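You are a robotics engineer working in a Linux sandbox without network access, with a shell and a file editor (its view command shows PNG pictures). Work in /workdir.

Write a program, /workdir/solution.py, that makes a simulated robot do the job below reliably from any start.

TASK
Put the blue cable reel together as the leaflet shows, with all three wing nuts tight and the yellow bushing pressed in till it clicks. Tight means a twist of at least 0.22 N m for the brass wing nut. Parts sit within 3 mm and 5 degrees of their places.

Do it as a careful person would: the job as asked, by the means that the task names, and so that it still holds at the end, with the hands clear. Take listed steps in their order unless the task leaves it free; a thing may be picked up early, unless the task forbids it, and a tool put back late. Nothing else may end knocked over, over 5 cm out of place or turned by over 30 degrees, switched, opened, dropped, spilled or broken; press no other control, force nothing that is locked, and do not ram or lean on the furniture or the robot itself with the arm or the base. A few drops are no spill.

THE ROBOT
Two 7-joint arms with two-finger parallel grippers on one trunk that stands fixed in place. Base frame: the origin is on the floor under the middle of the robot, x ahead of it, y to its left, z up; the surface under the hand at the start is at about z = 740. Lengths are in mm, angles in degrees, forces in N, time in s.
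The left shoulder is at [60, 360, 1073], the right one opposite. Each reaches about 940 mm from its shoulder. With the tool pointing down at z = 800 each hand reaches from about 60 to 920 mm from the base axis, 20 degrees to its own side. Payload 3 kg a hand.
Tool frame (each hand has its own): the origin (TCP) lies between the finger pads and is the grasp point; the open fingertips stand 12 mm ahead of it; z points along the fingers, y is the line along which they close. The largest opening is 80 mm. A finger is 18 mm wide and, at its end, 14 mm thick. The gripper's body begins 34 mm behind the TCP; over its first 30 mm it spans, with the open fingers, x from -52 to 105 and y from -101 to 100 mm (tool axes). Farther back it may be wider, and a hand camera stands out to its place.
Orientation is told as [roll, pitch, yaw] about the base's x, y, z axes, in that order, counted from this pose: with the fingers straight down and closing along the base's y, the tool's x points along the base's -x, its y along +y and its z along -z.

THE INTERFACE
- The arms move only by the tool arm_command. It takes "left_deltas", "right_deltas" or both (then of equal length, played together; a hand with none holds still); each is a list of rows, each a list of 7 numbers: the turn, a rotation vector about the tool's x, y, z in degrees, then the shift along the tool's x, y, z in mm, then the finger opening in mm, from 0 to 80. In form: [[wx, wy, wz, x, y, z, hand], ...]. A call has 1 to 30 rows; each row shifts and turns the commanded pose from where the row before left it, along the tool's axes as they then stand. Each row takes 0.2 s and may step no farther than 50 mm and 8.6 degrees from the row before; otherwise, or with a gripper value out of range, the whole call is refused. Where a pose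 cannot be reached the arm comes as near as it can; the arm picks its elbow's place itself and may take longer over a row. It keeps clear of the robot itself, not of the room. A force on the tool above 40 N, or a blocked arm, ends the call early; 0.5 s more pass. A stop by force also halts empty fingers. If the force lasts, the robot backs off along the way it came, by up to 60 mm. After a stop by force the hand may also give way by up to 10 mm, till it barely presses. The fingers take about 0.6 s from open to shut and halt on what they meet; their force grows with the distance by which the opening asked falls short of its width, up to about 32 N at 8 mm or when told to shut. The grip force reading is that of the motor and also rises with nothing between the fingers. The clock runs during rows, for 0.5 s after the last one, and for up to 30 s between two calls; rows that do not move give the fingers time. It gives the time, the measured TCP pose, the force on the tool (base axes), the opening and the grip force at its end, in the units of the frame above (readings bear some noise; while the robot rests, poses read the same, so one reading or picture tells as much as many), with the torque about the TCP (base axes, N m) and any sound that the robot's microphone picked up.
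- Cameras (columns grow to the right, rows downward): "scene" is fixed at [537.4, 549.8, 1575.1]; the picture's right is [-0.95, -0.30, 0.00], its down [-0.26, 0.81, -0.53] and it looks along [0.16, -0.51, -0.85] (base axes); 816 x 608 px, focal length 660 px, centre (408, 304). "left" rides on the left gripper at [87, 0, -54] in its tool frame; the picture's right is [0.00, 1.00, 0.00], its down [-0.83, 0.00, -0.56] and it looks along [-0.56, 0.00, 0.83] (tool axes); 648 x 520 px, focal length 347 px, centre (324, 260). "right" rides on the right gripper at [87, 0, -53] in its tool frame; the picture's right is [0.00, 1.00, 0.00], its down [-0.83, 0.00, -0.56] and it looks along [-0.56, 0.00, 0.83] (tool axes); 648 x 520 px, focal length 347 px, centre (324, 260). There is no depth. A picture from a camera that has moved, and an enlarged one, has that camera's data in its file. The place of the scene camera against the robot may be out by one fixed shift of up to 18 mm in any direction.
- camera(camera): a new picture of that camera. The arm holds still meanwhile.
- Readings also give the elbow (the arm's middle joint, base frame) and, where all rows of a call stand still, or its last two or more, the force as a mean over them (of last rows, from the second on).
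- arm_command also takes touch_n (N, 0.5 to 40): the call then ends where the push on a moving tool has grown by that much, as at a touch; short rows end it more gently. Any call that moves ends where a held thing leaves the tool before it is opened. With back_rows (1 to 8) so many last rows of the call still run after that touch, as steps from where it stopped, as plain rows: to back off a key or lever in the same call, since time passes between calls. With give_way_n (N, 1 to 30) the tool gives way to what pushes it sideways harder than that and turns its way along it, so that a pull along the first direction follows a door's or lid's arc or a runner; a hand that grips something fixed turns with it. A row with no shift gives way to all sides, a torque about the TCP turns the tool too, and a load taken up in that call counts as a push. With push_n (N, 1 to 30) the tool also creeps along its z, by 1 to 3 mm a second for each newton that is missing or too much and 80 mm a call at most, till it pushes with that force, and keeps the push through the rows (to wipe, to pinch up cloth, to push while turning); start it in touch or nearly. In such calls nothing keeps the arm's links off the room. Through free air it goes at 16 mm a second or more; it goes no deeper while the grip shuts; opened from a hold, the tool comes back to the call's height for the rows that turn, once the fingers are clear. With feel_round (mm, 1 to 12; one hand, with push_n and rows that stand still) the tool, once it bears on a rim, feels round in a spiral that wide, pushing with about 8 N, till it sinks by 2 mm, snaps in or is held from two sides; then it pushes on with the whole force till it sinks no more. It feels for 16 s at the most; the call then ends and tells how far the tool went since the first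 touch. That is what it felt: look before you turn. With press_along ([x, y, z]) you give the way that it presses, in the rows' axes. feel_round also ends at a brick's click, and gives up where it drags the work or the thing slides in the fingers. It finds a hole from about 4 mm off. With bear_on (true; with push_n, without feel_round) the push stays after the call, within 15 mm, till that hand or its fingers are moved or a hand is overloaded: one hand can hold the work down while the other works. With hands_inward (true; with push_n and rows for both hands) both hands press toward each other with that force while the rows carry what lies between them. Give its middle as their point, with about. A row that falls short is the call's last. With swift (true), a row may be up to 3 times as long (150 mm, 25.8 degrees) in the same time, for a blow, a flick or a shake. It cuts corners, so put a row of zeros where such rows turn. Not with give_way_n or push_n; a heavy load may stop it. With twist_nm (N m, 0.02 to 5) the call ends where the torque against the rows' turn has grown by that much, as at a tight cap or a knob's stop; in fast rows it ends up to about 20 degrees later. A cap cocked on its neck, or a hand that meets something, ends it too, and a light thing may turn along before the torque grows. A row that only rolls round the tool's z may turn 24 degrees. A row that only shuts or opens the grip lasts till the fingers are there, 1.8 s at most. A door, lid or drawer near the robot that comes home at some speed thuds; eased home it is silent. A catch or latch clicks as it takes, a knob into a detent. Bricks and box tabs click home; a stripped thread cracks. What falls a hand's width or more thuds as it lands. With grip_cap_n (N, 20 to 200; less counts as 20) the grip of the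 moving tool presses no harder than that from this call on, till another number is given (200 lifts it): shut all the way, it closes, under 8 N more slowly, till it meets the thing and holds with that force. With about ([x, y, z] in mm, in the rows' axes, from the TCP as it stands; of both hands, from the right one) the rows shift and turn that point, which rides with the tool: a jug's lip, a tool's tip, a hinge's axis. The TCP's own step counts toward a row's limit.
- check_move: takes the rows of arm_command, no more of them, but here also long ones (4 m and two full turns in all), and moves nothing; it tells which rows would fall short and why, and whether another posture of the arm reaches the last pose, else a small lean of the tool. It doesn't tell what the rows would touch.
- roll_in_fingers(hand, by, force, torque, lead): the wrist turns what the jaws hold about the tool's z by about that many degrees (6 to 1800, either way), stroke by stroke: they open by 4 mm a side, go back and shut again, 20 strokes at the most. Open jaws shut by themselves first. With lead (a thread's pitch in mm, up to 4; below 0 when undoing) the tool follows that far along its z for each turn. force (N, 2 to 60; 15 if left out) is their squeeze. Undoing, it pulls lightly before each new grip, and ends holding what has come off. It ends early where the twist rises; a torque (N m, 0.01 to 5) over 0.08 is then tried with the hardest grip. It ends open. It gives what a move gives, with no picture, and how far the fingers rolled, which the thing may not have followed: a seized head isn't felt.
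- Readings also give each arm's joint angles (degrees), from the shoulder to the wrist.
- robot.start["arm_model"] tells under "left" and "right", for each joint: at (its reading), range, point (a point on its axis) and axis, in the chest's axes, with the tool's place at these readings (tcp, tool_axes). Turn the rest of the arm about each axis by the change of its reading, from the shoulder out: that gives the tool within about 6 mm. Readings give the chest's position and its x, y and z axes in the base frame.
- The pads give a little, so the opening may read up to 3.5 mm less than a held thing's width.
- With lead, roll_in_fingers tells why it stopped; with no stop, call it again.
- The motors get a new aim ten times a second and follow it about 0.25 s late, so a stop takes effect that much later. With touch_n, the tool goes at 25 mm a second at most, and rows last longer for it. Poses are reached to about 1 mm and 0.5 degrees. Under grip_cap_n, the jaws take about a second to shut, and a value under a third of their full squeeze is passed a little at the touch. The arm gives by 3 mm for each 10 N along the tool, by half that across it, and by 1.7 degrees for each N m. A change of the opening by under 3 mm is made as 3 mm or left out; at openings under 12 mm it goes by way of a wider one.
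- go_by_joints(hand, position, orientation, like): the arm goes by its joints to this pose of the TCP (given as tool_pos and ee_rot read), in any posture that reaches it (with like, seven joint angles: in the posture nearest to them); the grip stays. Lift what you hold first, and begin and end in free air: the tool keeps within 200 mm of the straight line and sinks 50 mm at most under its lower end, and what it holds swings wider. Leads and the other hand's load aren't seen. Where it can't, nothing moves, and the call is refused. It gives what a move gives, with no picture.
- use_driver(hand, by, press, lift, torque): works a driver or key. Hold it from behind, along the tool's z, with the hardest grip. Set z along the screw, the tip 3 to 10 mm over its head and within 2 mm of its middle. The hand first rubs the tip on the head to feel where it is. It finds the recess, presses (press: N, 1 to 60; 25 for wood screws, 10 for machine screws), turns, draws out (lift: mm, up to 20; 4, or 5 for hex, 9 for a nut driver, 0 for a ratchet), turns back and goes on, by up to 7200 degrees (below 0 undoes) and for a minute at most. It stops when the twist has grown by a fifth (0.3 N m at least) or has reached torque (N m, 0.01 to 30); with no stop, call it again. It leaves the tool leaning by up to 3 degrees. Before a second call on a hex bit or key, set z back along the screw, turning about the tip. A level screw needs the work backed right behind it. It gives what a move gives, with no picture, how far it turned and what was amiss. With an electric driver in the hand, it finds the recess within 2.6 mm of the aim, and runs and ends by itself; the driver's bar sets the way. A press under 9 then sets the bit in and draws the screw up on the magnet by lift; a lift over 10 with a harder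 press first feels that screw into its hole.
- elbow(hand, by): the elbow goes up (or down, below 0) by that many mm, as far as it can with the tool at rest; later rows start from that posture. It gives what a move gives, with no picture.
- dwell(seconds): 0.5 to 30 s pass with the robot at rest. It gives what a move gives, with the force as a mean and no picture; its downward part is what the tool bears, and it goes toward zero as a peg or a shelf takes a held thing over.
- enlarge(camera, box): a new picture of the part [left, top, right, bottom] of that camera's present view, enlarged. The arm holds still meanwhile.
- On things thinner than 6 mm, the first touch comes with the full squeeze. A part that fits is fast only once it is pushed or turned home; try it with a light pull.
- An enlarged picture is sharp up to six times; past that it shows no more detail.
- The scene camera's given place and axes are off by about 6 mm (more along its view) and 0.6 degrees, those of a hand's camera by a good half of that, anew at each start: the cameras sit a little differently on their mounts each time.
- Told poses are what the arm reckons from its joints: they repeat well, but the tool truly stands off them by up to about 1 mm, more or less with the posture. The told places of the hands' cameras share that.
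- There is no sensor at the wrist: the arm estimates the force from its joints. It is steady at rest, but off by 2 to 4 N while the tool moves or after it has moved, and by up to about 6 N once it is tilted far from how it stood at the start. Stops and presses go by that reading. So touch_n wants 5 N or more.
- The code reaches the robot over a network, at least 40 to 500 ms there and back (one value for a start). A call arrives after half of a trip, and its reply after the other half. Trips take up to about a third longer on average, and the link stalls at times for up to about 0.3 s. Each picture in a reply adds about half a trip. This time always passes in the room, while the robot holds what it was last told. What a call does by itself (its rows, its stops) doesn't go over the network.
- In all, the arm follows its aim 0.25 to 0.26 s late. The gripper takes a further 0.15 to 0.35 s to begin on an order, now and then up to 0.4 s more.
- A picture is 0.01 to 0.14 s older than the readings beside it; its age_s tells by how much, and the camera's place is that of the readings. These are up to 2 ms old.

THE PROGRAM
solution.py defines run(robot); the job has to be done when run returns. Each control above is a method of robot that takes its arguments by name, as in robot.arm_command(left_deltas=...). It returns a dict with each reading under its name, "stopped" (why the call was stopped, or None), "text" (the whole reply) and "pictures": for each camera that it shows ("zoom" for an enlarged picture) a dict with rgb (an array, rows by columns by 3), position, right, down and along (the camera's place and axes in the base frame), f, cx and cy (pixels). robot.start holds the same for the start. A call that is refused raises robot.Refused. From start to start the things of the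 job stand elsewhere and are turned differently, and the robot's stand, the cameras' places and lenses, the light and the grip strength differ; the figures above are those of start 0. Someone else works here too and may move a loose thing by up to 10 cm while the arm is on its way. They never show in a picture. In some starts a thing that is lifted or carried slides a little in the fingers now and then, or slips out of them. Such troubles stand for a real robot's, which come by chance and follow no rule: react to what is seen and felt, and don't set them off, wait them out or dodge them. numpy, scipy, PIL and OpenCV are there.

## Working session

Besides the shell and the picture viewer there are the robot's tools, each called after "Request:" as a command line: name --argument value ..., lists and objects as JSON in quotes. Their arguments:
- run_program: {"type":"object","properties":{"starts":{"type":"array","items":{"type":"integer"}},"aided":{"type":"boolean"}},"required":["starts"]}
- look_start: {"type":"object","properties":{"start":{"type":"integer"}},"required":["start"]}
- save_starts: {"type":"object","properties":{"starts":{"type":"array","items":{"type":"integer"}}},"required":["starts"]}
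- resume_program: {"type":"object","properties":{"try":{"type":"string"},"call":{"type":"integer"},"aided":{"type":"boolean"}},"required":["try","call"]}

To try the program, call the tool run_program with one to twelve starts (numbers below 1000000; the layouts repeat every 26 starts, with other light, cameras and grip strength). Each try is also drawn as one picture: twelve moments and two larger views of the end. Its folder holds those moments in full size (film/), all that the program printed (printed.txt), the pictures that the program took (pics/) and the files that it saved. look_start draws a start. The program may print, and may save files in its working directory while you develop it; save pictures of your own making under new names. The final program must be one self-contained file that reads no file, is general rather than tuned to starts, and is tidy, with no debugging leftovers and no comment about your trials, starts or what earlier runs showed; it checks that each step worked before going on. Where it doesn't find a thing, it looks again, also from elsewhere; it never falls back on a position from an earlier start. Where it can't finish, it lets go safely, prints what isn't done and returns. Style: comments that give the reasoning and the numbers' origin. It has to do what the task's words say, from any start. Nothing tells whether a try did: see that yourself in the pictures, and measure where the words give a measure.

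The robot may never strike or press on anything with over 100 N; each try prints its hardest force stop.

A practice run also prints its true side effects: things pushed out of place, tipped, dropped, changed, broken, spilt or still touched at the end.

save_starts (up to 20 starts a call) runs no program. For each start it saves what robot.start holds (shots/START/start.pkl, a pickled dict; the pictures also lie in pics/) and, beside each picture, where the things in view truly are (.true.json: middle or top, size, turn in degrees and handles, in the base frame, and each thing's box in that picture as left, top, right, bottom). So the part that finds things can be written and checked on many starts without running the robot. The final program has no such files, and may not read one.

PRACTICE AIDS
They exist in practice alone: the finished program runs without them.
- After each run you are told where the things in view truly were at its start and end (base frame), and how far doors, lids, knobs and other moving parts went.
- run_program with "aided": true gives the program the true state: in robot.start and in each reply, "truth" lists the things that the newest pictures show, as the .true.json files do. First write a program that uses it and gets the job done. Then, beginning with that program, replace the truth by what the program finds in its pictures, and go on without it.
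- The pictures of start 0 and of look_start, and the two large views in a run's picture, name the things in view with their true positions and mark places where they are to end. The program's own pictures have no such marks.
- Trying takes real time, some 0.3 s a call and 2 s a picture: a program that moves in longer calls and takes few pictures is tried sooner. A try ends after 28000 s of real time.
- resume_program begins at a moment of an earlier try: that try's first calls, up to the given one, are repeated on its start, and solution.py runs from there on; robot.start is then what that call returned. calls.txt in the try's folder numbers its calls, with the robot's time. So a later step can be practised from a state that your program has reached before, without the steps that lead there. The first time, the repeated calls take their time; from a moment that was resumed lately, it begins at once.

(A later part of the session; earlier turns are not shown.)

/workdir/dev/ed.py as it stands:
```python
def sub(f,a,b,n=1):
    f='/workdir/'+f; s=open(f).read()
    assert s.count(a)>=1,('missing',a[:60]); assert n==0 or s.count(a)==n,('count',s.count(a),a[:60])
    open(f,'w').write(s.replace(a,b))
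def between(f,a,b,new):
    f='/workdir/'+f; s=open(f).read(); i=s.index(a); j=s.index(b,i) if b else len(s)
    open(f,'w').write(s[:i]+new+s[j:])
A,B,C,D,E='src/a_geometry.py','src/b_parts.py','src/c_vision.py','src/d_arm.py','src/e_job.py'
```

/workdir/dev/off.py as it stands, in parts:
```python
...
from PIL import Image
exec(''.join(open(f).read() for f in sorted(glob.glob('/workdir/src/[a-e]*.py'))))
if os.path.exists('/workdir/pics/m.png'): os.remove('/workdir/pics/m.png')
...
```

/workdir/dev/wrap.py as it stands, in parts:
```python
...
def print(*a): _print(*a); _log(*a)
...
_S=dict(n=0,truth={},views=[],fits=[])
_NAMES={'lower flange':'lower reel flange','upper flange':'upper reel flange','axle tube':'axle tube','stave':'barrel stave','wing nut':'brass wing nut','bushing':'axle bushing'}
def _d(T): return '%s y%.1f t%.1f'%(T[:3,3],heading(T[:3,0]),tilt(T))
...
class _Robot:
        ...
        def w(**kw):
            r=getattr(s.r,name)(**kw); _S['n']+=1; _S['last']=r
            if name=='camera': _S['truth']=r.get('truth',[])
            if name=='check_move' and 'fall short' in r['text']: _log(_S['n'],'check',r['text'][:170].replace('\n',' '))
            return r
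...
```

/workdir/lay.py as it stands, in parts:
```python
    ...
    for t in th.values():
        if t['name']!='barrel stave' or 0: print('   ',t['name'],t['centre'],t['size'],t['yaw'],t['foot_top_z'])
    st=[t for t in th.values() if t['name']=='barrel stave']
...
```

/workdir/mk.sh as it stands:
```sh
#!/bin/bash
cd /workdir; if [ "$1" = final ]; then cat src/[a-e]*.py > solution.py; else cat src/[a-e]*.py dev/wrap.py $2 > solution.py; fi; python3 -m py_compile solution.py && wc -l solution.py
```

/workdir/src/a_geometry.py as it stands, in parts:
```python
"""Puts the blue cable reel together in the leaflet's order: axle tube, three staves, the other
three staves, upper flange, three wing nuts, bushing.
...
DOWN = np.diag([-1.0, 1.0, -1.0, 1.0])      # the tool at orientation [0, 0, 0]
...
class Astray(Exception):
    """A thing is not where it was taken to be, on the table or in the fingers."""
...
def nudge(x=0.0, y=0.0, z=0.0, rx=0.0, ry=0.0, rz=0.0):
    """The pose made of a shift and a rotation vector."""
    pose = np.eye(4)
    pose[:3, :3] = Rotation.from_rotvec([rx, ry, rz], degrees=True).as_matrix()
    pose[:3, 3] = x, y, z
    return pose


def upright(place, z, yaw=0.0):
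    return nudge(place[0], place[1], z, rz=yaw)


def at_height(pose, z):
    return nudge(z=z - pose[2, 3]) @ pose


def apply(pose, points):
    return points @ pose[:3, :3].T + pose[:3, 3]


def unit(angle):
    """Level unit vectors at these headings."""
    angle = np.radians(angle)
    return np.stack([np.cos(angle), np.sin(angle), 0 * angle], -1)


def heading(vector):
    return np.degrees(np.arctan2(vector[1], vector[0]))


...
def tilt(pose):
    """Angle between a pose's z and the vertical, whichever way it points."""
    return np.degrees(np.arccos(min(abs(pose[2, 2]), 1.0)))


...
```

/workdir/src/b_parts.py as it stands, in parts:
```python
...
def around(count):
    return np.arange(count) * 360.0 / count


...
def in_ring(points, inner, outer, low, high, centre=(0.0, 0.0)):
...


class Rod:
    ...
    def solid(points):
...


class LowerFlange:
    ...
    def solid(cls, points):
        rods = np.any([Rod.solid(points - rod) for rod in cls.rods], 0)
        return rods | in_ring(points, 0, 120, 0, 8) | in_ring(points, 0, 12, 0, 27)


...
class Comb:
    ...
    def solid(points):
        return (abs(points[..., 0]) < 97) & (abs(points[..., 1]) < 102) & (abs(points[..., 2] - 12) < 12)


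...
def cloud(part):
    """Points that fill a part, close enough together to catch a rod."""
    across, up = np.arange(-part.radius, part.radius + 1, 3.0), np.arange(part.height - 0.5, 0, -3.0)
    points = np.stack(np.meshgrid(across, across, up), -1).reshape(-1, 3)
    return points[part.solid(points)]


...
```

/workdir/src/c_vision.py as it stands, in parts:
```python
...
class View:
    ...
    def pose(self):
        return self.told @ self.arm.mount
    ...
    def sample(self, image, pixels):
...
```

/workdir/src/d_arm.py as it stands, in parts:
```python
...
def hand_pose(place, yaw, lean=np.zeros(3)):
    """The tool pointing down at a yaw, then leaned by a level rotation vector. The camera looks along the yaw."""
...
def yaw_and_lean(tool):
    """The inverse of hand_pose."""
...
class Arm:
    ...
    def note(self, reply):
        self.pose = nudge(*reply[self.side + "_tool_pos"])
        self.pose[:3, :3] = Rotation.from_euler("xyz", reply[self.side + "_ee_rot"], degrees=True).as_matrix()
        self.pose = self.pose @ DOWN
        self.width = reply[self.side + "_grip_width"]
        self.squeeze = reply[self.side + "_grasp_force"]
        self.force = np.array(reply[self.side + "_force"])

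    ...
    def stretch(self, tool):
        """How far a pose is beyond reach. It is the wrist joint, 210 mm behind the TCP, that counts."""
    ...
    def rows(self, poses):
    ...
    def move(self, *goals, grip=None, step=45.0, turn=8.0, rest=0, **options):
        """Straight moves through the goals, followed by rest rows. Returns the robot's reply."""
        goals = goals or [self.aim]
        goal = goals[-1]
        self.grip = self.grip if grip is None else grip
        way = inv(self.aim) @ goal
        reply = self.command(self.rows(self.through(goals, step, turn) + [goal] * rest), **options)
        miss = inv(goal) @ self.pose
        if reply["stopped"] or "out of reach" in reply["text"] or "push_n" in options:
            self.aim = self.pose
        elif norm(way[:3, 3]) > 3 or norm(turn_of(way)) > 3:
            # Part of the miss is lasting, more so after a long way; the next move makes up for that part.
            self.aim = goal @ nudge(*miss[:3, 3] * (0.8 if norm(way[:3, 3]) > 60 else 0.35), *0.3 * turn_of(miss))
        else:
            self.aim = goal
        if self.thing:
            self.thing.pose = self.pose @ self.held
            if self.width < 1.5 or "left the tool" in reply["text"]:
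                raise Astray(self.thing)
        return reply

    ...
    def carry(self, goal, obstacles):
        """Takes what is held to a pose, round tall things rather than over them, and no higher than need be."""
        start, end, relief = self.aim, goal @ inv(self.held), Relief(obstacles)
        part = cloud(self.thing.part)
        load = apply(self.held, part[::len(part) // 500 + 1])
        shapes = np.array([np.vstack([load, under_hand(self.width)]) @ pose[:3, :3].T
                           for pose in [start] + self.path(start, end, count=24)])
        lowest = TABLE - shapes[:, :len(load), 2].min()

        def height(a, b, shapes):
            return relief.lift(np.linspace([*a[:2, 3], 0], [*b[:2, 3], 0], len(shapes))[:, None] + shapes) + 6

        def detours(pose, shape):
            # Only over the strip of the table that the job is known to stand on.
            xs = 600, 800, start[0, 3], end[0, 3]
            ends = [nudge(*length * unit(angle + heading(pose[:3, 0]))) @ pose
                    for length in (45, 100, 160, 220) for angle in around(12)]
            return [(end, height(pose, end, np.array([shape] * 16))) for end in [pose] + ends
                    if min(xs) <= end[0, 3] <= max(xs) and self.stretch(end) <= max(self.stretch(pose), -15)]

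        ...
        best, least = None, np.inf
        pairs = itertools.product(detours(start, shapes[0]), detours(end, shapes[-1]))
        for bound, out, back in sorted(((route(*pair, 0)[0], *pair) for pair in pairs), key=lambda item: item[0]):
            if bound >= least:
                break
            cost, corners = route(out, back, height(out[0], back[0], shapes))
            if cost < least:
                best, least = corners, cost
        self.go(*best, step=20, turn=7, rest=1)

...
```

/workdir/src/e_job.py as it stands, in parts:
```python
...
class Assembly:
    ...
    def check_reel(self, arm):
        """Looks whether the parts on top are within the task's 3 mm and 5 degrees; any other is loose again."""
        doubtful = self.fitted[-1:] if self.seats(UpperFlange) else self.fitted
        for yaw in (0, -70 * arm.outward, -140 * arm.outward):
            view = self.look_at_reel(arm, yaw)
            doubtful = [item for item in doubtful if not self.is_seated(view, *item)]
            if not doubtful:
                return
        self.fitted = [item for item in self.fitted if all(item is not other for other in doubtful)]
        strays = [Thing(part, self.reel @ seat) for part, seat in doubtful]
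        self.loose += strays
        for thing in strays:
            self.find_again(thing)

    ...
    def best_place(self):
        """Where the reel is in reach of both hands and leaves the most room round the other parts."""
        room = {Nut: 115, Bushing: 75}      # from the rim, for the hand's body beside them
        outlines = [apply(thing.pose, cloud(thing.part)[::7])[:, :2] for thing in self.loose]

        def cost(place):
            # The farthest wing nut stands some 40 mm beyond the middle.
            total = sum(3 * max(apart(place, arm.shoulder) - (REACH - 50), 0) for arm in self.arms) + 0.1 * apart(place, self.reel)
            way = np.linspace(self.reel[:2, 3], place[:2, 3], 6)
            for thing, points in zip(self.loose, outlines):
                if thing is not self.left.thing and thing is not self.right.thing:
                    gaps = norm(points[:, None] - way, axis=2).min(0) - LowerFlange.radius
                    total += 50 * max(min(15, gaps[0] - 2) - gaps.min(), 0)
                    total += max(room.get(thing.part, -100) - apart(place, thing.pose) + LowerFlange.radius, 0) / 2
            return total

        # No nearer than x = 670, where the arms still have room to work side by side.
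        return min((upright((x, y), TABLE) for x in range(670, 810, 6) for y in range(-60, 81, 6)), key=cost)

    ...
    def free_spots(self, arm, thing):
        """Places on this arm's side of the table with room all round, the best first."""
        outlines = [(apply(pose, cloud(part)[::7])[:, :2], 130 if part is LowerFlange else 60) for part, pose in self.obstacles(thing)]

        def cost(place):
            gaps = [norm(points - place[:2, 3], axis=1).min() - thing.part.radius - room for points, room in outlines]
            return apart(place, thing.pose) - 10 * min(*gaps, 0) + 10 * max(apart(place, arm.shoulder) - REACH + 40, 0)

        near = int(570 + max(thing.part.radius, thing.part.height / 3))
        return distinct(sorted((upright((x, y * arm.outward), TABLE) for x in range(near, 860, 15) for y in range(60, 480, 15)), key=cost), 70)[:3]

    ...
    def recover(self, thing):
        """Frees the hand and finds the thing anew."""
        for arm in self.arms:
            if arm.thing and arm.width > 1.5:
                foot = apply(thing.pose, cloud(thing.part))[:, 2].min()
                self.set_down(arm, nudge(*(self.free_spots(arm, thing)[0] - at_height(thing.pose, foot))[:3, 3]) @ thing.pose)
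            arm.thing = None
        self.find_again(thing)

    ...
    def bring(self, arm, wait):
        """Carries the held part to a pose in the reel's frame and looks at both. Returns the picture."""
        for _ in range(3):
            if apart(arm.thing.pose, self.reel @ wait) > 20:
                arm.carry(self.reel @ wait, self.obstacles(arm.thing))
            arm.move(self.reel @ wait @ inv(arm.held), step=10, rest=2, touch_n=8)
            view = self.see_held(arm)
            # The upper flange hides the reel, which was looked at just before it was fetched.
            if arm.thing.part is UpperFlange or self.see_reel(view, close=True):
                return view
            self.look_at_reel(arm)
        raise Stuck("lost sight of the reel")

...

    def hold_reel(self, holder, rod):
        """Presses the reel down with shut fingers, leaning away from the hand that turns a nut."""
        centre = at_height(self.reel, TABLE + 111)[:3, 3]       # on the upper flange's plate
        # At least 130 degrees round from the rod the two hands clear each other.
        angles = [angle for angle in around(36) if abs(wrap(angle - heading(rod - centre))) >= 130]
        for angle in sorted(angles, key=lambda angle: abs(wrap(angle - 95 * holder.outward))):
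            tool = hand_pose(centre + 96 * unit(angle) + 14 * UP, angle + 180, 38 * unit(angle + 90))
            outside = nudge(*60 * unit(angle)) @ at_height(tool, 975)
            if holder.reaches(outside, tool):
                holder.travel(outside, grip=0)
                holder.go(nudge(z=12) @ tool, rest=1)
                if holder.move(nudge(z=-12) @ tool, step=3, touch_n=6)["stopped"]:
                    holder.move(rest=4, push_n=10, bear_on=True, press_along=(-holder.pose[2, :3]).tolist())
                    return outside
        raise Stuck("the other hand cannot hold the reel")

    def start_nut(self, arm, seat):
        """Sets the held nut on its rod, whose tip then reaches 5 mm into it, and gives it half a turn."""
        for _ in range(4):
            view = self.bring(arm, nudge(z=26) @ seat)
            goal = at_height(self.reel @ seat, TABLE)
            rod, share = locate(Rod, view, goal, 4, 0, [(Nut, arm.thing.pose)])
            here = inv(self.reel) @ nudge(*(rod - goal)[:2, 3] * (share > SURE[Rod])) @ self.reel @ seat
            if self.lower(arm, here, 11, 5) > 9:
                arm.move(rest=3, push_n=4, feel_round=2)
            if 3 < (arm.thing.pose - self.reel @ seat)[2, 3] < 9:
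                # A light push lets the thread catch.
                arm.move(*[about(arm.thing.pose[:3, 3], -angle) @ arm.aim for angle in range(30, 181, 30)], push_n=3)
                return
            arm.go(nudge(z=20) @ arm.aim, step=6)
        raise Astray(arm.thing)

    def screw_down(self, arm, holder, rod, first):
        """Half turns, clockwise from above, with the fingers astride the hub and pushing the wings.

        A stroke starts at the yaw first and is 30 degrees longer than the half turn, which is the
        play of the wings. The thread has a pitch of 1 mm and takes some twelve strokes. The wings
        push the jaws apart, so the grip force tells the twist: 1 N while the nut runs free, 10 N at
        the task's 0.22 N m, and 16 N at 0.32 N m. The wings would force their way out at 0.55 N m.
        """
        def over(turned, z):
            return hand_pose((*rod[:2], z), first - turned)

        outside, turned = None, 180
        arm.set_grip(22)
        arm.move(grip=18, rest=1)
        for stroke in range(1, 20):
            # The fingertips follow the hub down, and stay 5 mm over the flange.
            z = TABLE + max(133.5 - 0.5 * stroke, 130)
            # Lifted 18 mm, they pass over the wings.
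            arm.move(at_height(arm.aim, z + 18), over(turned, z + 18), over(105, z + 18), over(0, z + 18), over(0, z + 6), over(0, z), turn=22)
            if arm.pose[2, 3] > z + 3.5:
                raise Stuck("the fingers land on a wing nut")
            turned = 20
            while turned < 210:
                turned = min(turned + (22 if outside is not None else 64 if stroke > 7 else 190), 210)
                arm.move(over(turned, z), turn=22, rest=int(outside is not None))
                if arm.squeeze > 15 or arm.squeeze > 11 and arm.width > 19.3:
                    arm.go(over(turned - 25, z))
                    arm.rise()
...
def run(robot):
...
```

```bash
cd /workdir && cat > /tmp/e3.py <<'EOF'
exec(open('/workdir/dev/ed.py').read())
sub(A,'''    pose[:3, :3] = Rotation.from_rotvec([rx, ry, rz], degrees=True).as_matrix()
''','''    pose[:3, :3] = cv2.Rodrigues(np.radians([rx, ry, rz], dtype=float))[0]
''')
sub(D,'''            if self.width < 1.5 or "left the tool" in reply["text"]:
                raise Astray(self.thing)''','''            if self.width < 1.5 or "left the tool" in reply["text"]:
                lost, self.thing = self.thing, None
                raise Astray(lost)''')
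sub(D,'''            ends = [nudge(*length * unit(angle + heading(pose[:3, 0]))) @ pose
                    for length in (45, 100, 160, 220) for angle in around(12)]
            return [(end, height(pose, end, np.array([shape] * 16))) for end in [pose] + ends
                    if min(xs) <= end[0, 3] <= max(xs) and self.stretch(end) <= max(self.stretch(pose), -15)]''','''            vias = [nudge(*length * unit(angle + heading(pose[:3, 0]))) @ pose
                    for length in (45, 100, 160, 220) for angle in around(12)]
            return [(via, height(pose, via, np.array([shape] * 16))) for via in [pose] + vias
                    if min(xs) <= via[0, 3] <= max(xs) and self.stretch(via) <= max(self.stretch(pose), -15)]''')
sub(E,"if arm.thing and arm.width > 1.5:","if arm.thing:")
sub(E,"            arm.thing = None\n        self.find_again","        self.find_again")
sub(E,"self.reel @ wait) > 20:","self.reel @ wait) > 25:")
sub(E,'''        arm.move(grip=18, rest=1)
''','''        arm.go(nudge(z=18) @ arm.aim, over(turned - 20, arm.aim[2, 3] + 18), grip=18)
''')
sub(E,'''            arm.move(at_height(arm.aim, z + 18), over(turned, z + 18), over(105, z + 18), over(0, z + 18), over(0, z + 6), over(0, z), turn=22)
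''','''            arm.move(over(turned - 20, arm.aim[2, 3]), over(turned - 20, z + 18), over(0, z + 18), over(0, z + 6), over(0, z), turn=22)
''')
EOF
python3 /tmp/e3.py; cat > dev/mock.py <<'EOF'
# kinematic stand-in for the robot: catches plain errors and shows the planned routes
import sys,glob,json,time,pickle
exec(''.join(open(f).read() for f in sorted(glob.glob('/workdir/src/[a-e]*.py'))))
np.set_printoptions(precision=0,suppress=True,linewidth=200)
N={'lower reel flange':LowerFlange,'upper reel flange':UpperFlange,'axle tube':Tube,'barrel stave':Stave,'brass wing nut':Nut,'axle bushing':Bushing}
class Mock:
    def __init__(s,n):
        s.T={'left':hand_pose((602,280,992),0),'right':hand_pose((623,-187,1018),0)}; s.w={'left':80,'right':80}; s.start=s.reply(); s.t=0; s.turn=0
        s.truth=json.load(open('/workdir/shots/%d/pics/000_scene.true.json'%n))['things']
    def reply(s,text='',stopped=None,g=0):
        r=dict(text=text,stopped=stopped)
        for k,T in s.T.items():
            r[k+'_tool_pos']=T[:3,3]; r[k+'_ee_rot']=Rotation.from_matrix((T@DOWN)[:3,:3]).as_euler('xyz',degrees=True); r[k+'_grip_width']=s.w[k]; r[k+'_grasp_force']=g; r[k+'_force']=[0,0,0]
        return r
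    def arm_command(s,**kw):
        side='left' if 'left_deltas' in kw else 'right'; rows=kw[side+'_deltas']; f=sys._getframe(); names=[]; loc={}
        while f: names.append(f.f_code.co_name); loc={**f.f_locals,**loc}; f=f.f_back
        for r in rows:
            assert norm(r[3:6])<=50 and (norm(r[:3])<=8.6 or norm(r[:2])<.1 and norm(r[:3])<=24 and norm(r[3:6])<1),(r,names)
            s.T[side]=s.T[side]@nudge(*r[3:6],*r[:3]); s.t+=.2
        s.t+=.8; w=rows[-1][6]; arm=loc['arm'] if 'arm' in loc else None
        if w==0 and 'hold_reel' not in names and 'screw_down' not in names: w=loc['hold'].width if 'grip' in names else arm.hold.width if arm.thing else 6
        s.w[side]=w; stop=None;g=0
        if 'lower' in names and loc['goal'][2,3]<loc['tool'][2,3]: s.T[side][2,3]+=4+(6 if 'start_nut' in names else 0); stop='touch'
        if 'hold_reel' in names and 'touch_n' in kw: stop='touch'
        if 'screw_down' in names and 'stroke' in loc: g=max(0,(loc['stroke']-12)*180+loc['turned']-100)/7
        return s.reply('snap',stop,g)
    def check_move(s,**kw): return dict(text='')
class V:
    def __init__(s,arm): s.tool=arm.pose
Arm.look=lambda s:V(s)
def locate(part,view,guess,*a): return guess,1
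def fit(part,view,guess,*a,**k): return guess,1
def search(part,view,seeds,*a): return seeds[0]
def calibrate(v,p): return p,1
def tp(part,t):
    T=upright(t['centre'],t['foot_top_z'][0],t['yaw']+(90 if part is Stave else 0))
    return T@nudge(x=3.9) if part is Stave else T
Assembly.detect=staticmethod(lambda part,views,count:[tp(part,t) for t in R.truth if N.get(t['name']) is part])
Assembly.find_again=lambda s,t:None
_c=Arm.carry
def carry(s,goal,obs):
    go=s.go; t=time.time()
    def g(*ps,**k): print('  carry',s.side,s.thing.part.name,'%.1fs'%(time.time()-t),s.thing.pose[:3,3],*[(p@s.held)[:3,3] for p in ps[1::2]],'yaw %d>%d lean %d>%d'%(yaw_and_lean(s.aim)[0],yaw_and_lean(ps[-1])[0],tilt(s.aim),tilt(ps[-1]))); return go(*ps,**k)
    s.go=g; _c(s,goal,obs); del s.go
Arm.carry=carry
if __name__=='__main__':
  for n in sys.argv[1:]:
    R=Mock(int(n)); t=time.time(); print('start',n); run(R); print('sim %d real %d'%(R.t,time.time()-t))
EOF
python3 dev/mock.py 4 0 6 2>&1 | tail -60
```

```text
start 4
  carry left axle tube 0.1s [596. 207. 746.] [652. 124. 746.] [724.  37. 772.] [712.  -6. 778.] yaw -55>-75 lean 0>0
  carry left stave 0.1s [732. 269. 754.] [732. 269. 759.] [778.  58. 759.] [778.  58. 765.] yaw -88>-45 lean 0>0
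  carry left stave 0.1s [795. 272. 754.] [795. 272. 759.] [759.  72. 759.] [759.  72. 765.] yaw -87>-30 lean 0>0
  carry left stave 0.1s [863. 274. 754.] [816. 186. 759.] [758.  73. 759.] [758.  73. 765.] yaw -87>-30 lean 3>0
  carry left stave 0.1s [727. 373. 754.] [727. 373. 759.] [758.  73. 759.] [758.  73. 765.] yaw -88>-30 lean 0>0
  carry left stave 0.1s [790. 376. 754.] [790. 376. 759.] [758.  73. 759.] [758.  73. 765.] yaw -88>-30 lean 0>0
  carry left stave 0.0s [853. 378. 754.] [853. 378. 759.] [758.  73. 759.] [758.  73. 765.] yaw -88>-30 lean 0>0
  carry right upper flange 0.2s [ 783. -286.  746.] [ 760. -247.  746.] [ 712. -226.  755.] [712.  -6. 868.] yaw 60>59 lean 0>0
  carry right wing nut 0.1s [ 622. -308.  746.] [ 658. -215.  746.] [ 679. -155.  829.] [712. -60. 877.] yaw 69>-169 lean 0>0
  carry left wing nut 0.1s [645. 218. 746.] [668. 179. 805.] [729.  55. 854.] [759.  21. 877.] yaw -119>10 lean 0>0
  carry left wing nut 0.1s [638. 282. 746.] [669. 187. 746.] [657.  65. 854.] [665.  21. 877.] yaw -71>10 lean 0>0
  carry right bushing 0.1s [ 594. -177.  746.] [ 620. -140.  794.] [662. -93. 854.] [712.  -6. 878.] yaw 55>59 lean 0>0
The reel is together.
sim 770 real 8
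start 0
  carry left axle tube 0.1s [620. 215. 746.] [702. 158. 746.] [727.  44. 764.] [718.  -0. 778.] yaw -65>-70 lean 0>0
  carry left stave 0.0s [733. 245. 754.] [733. 245. 759.] [778.  69. 759.] [778.  69. 765.] yaw -73>-40 lean 0>0
  carry left stave 0.0s [793. 264. 754.] [793. 264. 759.] [764.  79. 759.] [764.  79. 765.] yaw -73>-29 lean 0>0
  carry left stave 0.0s [853. 282. 754.] [853. 282. 759.] [764.  79. 759.] [764.  79. 765.] yaw -62>-19 lean 0>0
  carry left stave 0.1s [702. 345. 754.] [702. 345. 759.] [764.  79. 759.] [764.  79. 765.] yaw -72>-29 lean 0>0
  carry left stave 0.1s [763. 363. 754.] [763. 363. 759.] [764.  79. 759.] [764.  79. 765.] yaw -72>-29 lean 0>0
  carry left stave 0.0s [823. 382. 754.] [823. 382. 759.] [764.  79. 759.] [764.  79. 765.] yaw -72>-29 lean 0>0
  carry right upper flange 0.1s [ 829. -282.  746.] [ 819. -183.  746.] [718. -45. 855.] [718.  -0. 868.] yaw 66>60 lean 0>0
  carry right wing nut 0.1s [ 648. -346.  746.] [ 697. -194.  765.] [703. -97. 854.] [718. -54. 877.] yaw 71>-169 lean 0>0
  carry left wing nut 0.1s [578. 243. 746.] [664. 191. 746.] [663.  71. 854.] [671.  27. 877.] yaw -90>11 lean 0>0
  carry left wing nut 0.1s [566. 371. 746.] [722. 215. 769.] [756.  71. 854.] [765.  27. 877.] yaw -104>11 lean 0>0
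  carry right bushing 0.1s [ 652. -250.  746.] [ 684. -218.  746.] [ 718. -160.  794.] [718.  -0. 878.] yaw 44>60 lean 0>0
The reel is together.
sim 767 real 7
start 6
  carry left axle tube 0.1s [581.  97. 746.] [609.   1. 753.] [667.  24. 753.] [712.  24. 778.] yaw -74>-59 lean 0>0
  carry left stave 0.1s [743. 232. 754.] [743. 232. 759.] [758. 103. 759.] [758. 103. 765.] yaw -81>-29 lean 0>0
  carry left stave 0.0s [806. 242. 754.] [806. 242. 759.] [746. 113. 759.] [746. 113. 765.] yaw -81>-29 lean 0>0
  carry left stave 0.1s [872. 252. 754.] [872. 252. 760.] [734. 122. 760.] [734. 122. 765.] yaw -72>-20 lean 8>8
  carry left stave 0.1s [728. 335. 754.] [728. 335. 759.] [728. 127. 759.] [728. 127. 765.] yaw -81>-30 lean 0>0
  carry left stave 0.0s [790. 344. 754.] [790. 344. 759.] [734. 127. 759.] [734. 127. 765.] yaw -81>-30 lean 0>0
  carry left stave 0.1s [853. 354. 754.] [853. 354. 759.] [734. 127. 759.] [734. 127. 765.] yaw -81>-30 lean 0>0
  carry right upper flange 0.1s [ 803. -218.  746.] [ 803. -218.  746.] [ 798. -143.  746.] [688.  48. 868.] yaw 58>59 lean 0>0
  carry right wing nut 0.1s [ 587. -227.  746.] [ 726. -147.  746.] [697. -50. 854.] [688.  -6. 877.] yaw 120>-169 lean 0>0
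  carry left wing nut 0.1s [660. 293. 746.] [670. 392. 746.] [677. 465. 746.] [677. 465. 746.] yaw -5>-30 lean 0>0
Stopped: no way to grip the wing nut. Not fitted: wing nut, wing nut, bushing.
sim 474 real 7
```

```bash
cd /workdir && cat > /tmp/e4.py <<'EOF'
exec(open('/workdir/dev/ed.py').read())
sub(B,'''    """Points that fill a part, close enough together to catch a rod."""
    across, up = np.arange(-part.radius, part.radius + 1, 3.0), np.arange(part.height - 0.5, 0, -3.0)
    points = np.stack(np.meshgrid(across, across, up), -1).reshape(-1, 3)
    return points[part.solid(points)]''','''    """Points that fill a part, close enough together to catch a rod; shuffled, so that any slice is a fair sample."""
    across, up = np.arange(-part.radius, part.radius + 1, 3.0), np.arange(part.height - 0.3, 0, -2.0)
    points = np.stack(np.meshgrid(across, across, up), -1).reshape(-1, 3)
    return np.random.default_rng(0).permutation(points[part.solid(points)])''')
sub(B,"return rods | in_ring(points, 0, 120, 0, 8) | in_ring(points, 0, 12, 0, 27)","walls = in_ring(points, 61, 65, 0, 16) | in_ring(points, 78, 82, 0, 16)\n        return rods | walls | in_ring(points, 0, 120, 0, 8) | in_ring(points, 0, 12, 0, 28)")
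sub(B,"return (abs(points[..., 0]) < 97) & (abs(points[..., 1]) < 102) & (abs(points[..., 2] - 12) < 12)","x, y, z = abs(points[..., 0]), abs(points[..., 1]), points[..., 2]\n        return (z > 0) & ((x < 97) & (y < 102) & (z < 8) | (x < 85) & (y < 85) & (z < 24))")
sub(D,'''        part = cloud(self.thing.part)
        load = apply(self.held, part[::len(part) // 500 + 1])
''','''        load = apply(self.held, cloud(self.thing.part)[:800])
''')
sub(D,"        self.go(*best, step=20, turn=7, rest=1)","        # Each rise ends with a row at rest, or the arm would cut the corner.\n        self.go(*[best[k] for k in (0, 0, 1, 2, 2, 3, 4, 4, 5)], step=20, turn=7)")
sub(E,"cloud(thing.part)[::7]","cloud(thing.part)[:2000]")
sub(E,"cloud(part)[::7]","cloud(part)[:2000]")
EOF
python3 /tmp/e4.py; python3 dev/mock.py 4 6 2>&1 | tail -60; ./mk.sh
```

```text
start 4
  carry left axle tube 0.1s [596. 207. 746.] [596. 207. 746.] [652. 124. 773.] [724.  37. 773.] [724.  37. 778.] yaw -55>-46 lean 0>0
  carry left stave 0.0s [732. 269. 754.] [732. 269. 769.] [732. 269. 769.] [778.  58. 769.] [778.  58. 769.] yaw -87>-45 lean 0>0
  carry left stave 0.0s [795. 272. 754.] [795. 272. 769.] [795. 272. 769.] [759.  72. 769.] [759.  72. 769.] yaw -88>-30 lean 0>0
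  carry left stave 0.1s [863. 274. 754.] [863. 274. 769.] [816. 186. 769.] [758.  73. 769.] [758.  73. 769.] yaw -87>-30 lean 3>0
  carry left stave 0.1s [727. 373. 754.] [727. 373. 769.] [727. 373. 769.] [758.  73. 769.] [758.  73. 769.] yaw -88>-30 lean 0>0
  carry left stave 0.0s [790. 376. 754.] [790. 376. 769.] [790. 376. 769.] [758.  73. 769.] [758.  73. 769.] yaw -88>-30 lean 0>0
  carry left stave 0.0s [853. 378. 754.] [853. 378. 769.] [853. 378. 769.] [758.  73. 769.] [758.  73. 769.] yaw -88>-30 lean 0>0
  carry right upper flange 0.2s [ 783. -286.  746.] [ 783. -286.  746.] [ 760. -247.  759.] [ 712. -226.  759.] [ 712. -226.  868.] yaw 60>59 lean 0>0
  carry right wing nut 0.1s [ 622. -308.  746.] [ 622. -308.  746.] [ 658. -215.  831.] [ 679. -155.  831.] [ 679. -155.  877.] yaw 69>-169 lean 0>0
  carry left wing nut 0.1s [645. 218. 746.] [645. 218. 807.] [668. 179. 856.] [729.  55. 856.] [729.  55. 877.] yaw -119>10 lean 0>0
  carry left wing nut 0.1s [638. 282. 746.] [638. 282. 746.] [669. 187. 856.] [657.  65. 856.] [657.  65. 877.] yaw -71>10 lean 0>0
  carry right bushing 0.1s [ 594. -177.  746.] [ 594. -177.  797.] [ 620. -140.  855.] [662. -93. 855.] [662. -93. 878.] yaw 55>59 lean 0>0
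The reel is together.
sim 777 real 9
start 6
  carry left axle tube 0.1s [581.  97. 746.] [581.  97. 753.] [625.  86. 761.] [712.  69. 761.] [712.  69. 778.] yaw -74>-90 lean 0>0
  carry left stave 0.1s [743. 232. 754.] [743. 232. 769.] [743. 232. 769.] [758. 103. 769.] [758. 103. 769.] yaw -81>-29 lean 0>0
  carry left stave 0.1s [806. 242. 754.] [806. 242. 769.] [806. 242. 769.] [747. 114. 769.] [747. 114. 769.] yaw -81>-29 lean 0>0
  carry left stave 0.1s [872. 252. 754.] [872. 252. 770.] [872. 252. 770.] [737. 124. 770.] [737. 124. 770.] yaw -72>-20 lean 8>8
  carry left stave 0.1s [728. 335. 754.] [728. 335. 769.] [728. 335. 769.] [728. 133. 769.] [728. 133. 769.] yaw -81>-30 lean 0>0
  carry left stave 0.0s [790. 344. 754.] [790. 344. 769.] [790. 344. 769.] [728. 133. 769.] [728. 133. 769.] yaw -81>-30 lean 0>0
  carry left stave 0.1s [853. 354. 754.] [853. 354. 769.] [853. 354. 769.] [728. 133. 769.] [728. 133. 769.] yaw -81>-30 lean 0>0
  carry right upper flange 0.1s [ 803. -218.  746.] [ 803. -218.  746.] [ 803. -218.  746.] [ 792. -137.  746.] [ 792. -137.  868.] yaw 58>59 lean 0>0
  carry right wing nut 0.1s [ 587. -227.  746.] [ 587. -227.  746.] [ 726. -147.  831.] [701. -98. 831.] [701. -98. 877.] yaw 120>-169 lean 0>0
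  carry left wing nut 0.1s [660. 293. 746.] [660. 293. 807.] [701. 202. 856.] [720. 125. 856.] [720. 125. 877.] yaw -95>11 lean 0>0
  carry left wing nut 0.1s [626. 391. 746.] [626. 391. 746.] [604. 233. 856.] [627. 125. 856.] [627. 125. 877.] yaw -68>11 lean 0>0
  carry right bushing 0.1s [ 617. -122.  746.] [ 617. -122.  797.] [615. -77. 855.] [632. -33. 855.] [632. -33. 878.] yaw 62>89 lean 0>0
The reel is together.
sim 770 real 9
1513 solution.py
```

Request:
run_program --starts '[4]' --aided true

```text
start 4: the program ran to its end; ended at 525 s after 291 calls; force stops 0; side effects: none; picture: runs/026_start4/film.png
truly, at the start (base frame, mm): lower reel flange middle [724.0, 18.0, 801.0], turned -106.0 degrees; barrel stave middle [723.0, 373.0, 795.0], turned -88.0 degrees; barrel stave middle [786.0, 376.0, 795.0], turned -88.0 degrees; barrel stave middle [849.0, 378.0, 795.0], turned -88.0 degrees; barrel stave middle [728.0, 269.0, 795.0], turned -88.0 degrees; barrel stave middle [791.0, 272.0, 795.0], turned -88.0 degrees; barrel stave middle [854.0, 274.0, 795.0], turned -88.0 degrees; axle tube middle [596.0, 207.0, 785.0], turned -86.0 degrees; upper reel flange middle [783.0, -286.0, 755.0], turned -89.0 degrees; axle bushing middle [594.0, -177.0, 751.0], turned -65.0 degrees; brass wing nut middle [645.0, 218.0, 749.0], turned -120.0 degrees; brass wing nut middle [638.0, 282.0, 749.0], turned -72.0 degrees; brass wing nut middle [622.0, -308.0, 749.0], turned -111.0 degrees
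truly, at the end (base frame, mm): lower reel flange middle [711.0, -11.0, 801.0], turned 144.0 degrees; barrel stave middle [683.0, 50.0, 795.0], turned 26.0 degrees; barrel stave middle [750.0, 44.0, 795.0], turned -34.0 degrees; barrel stave middle [778.0, -19.0, 795.0], turned -97.0 degrees; barrel stave middle [739.0, -72.0, 795.0], turned -155.0 degrees; barrel stave middle [672.0, -66.0, 795.0], turned 145.0 degrees; barrel stave middle [644.0, -5.0, 795.0], turned 85.0 degrees; axle tube middle [711.0, -11.0, 802.0], turned 148.0 degrees; upper reel flange middle [712.0, -11.0, 851.0], turned -96.0 degrees; axle bushing middle [594.0, -177.0, 751.0], turned -65.0 degrees; brass wing nut middle [645.0, 218.0, 749.0], turned -120.0 degrees; brass wing nut middle [638.0, 282.0, 749.0], turned -72.0 degrees; brass wing nut middle [705.0, -65.0, 860.0], turned -179.0 degrees; stave comb middle [792.0, 324.0, 752.0], turned -87.0 degrees
DROP 68 carry<bring [769.5  53.2 861.1]
astray 68 fit_stave stave
DROP 287 screw_down<fit_nut [707.6 -65.6 870.8]
Stopped: the right hand did not get to [707. -65. 870.]: stopped in row 3 (right hand): the held thing left the tool; the commanded pose is now the measured one. Not fitted: wing nut, wing nut, wing nut, bushing.
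```

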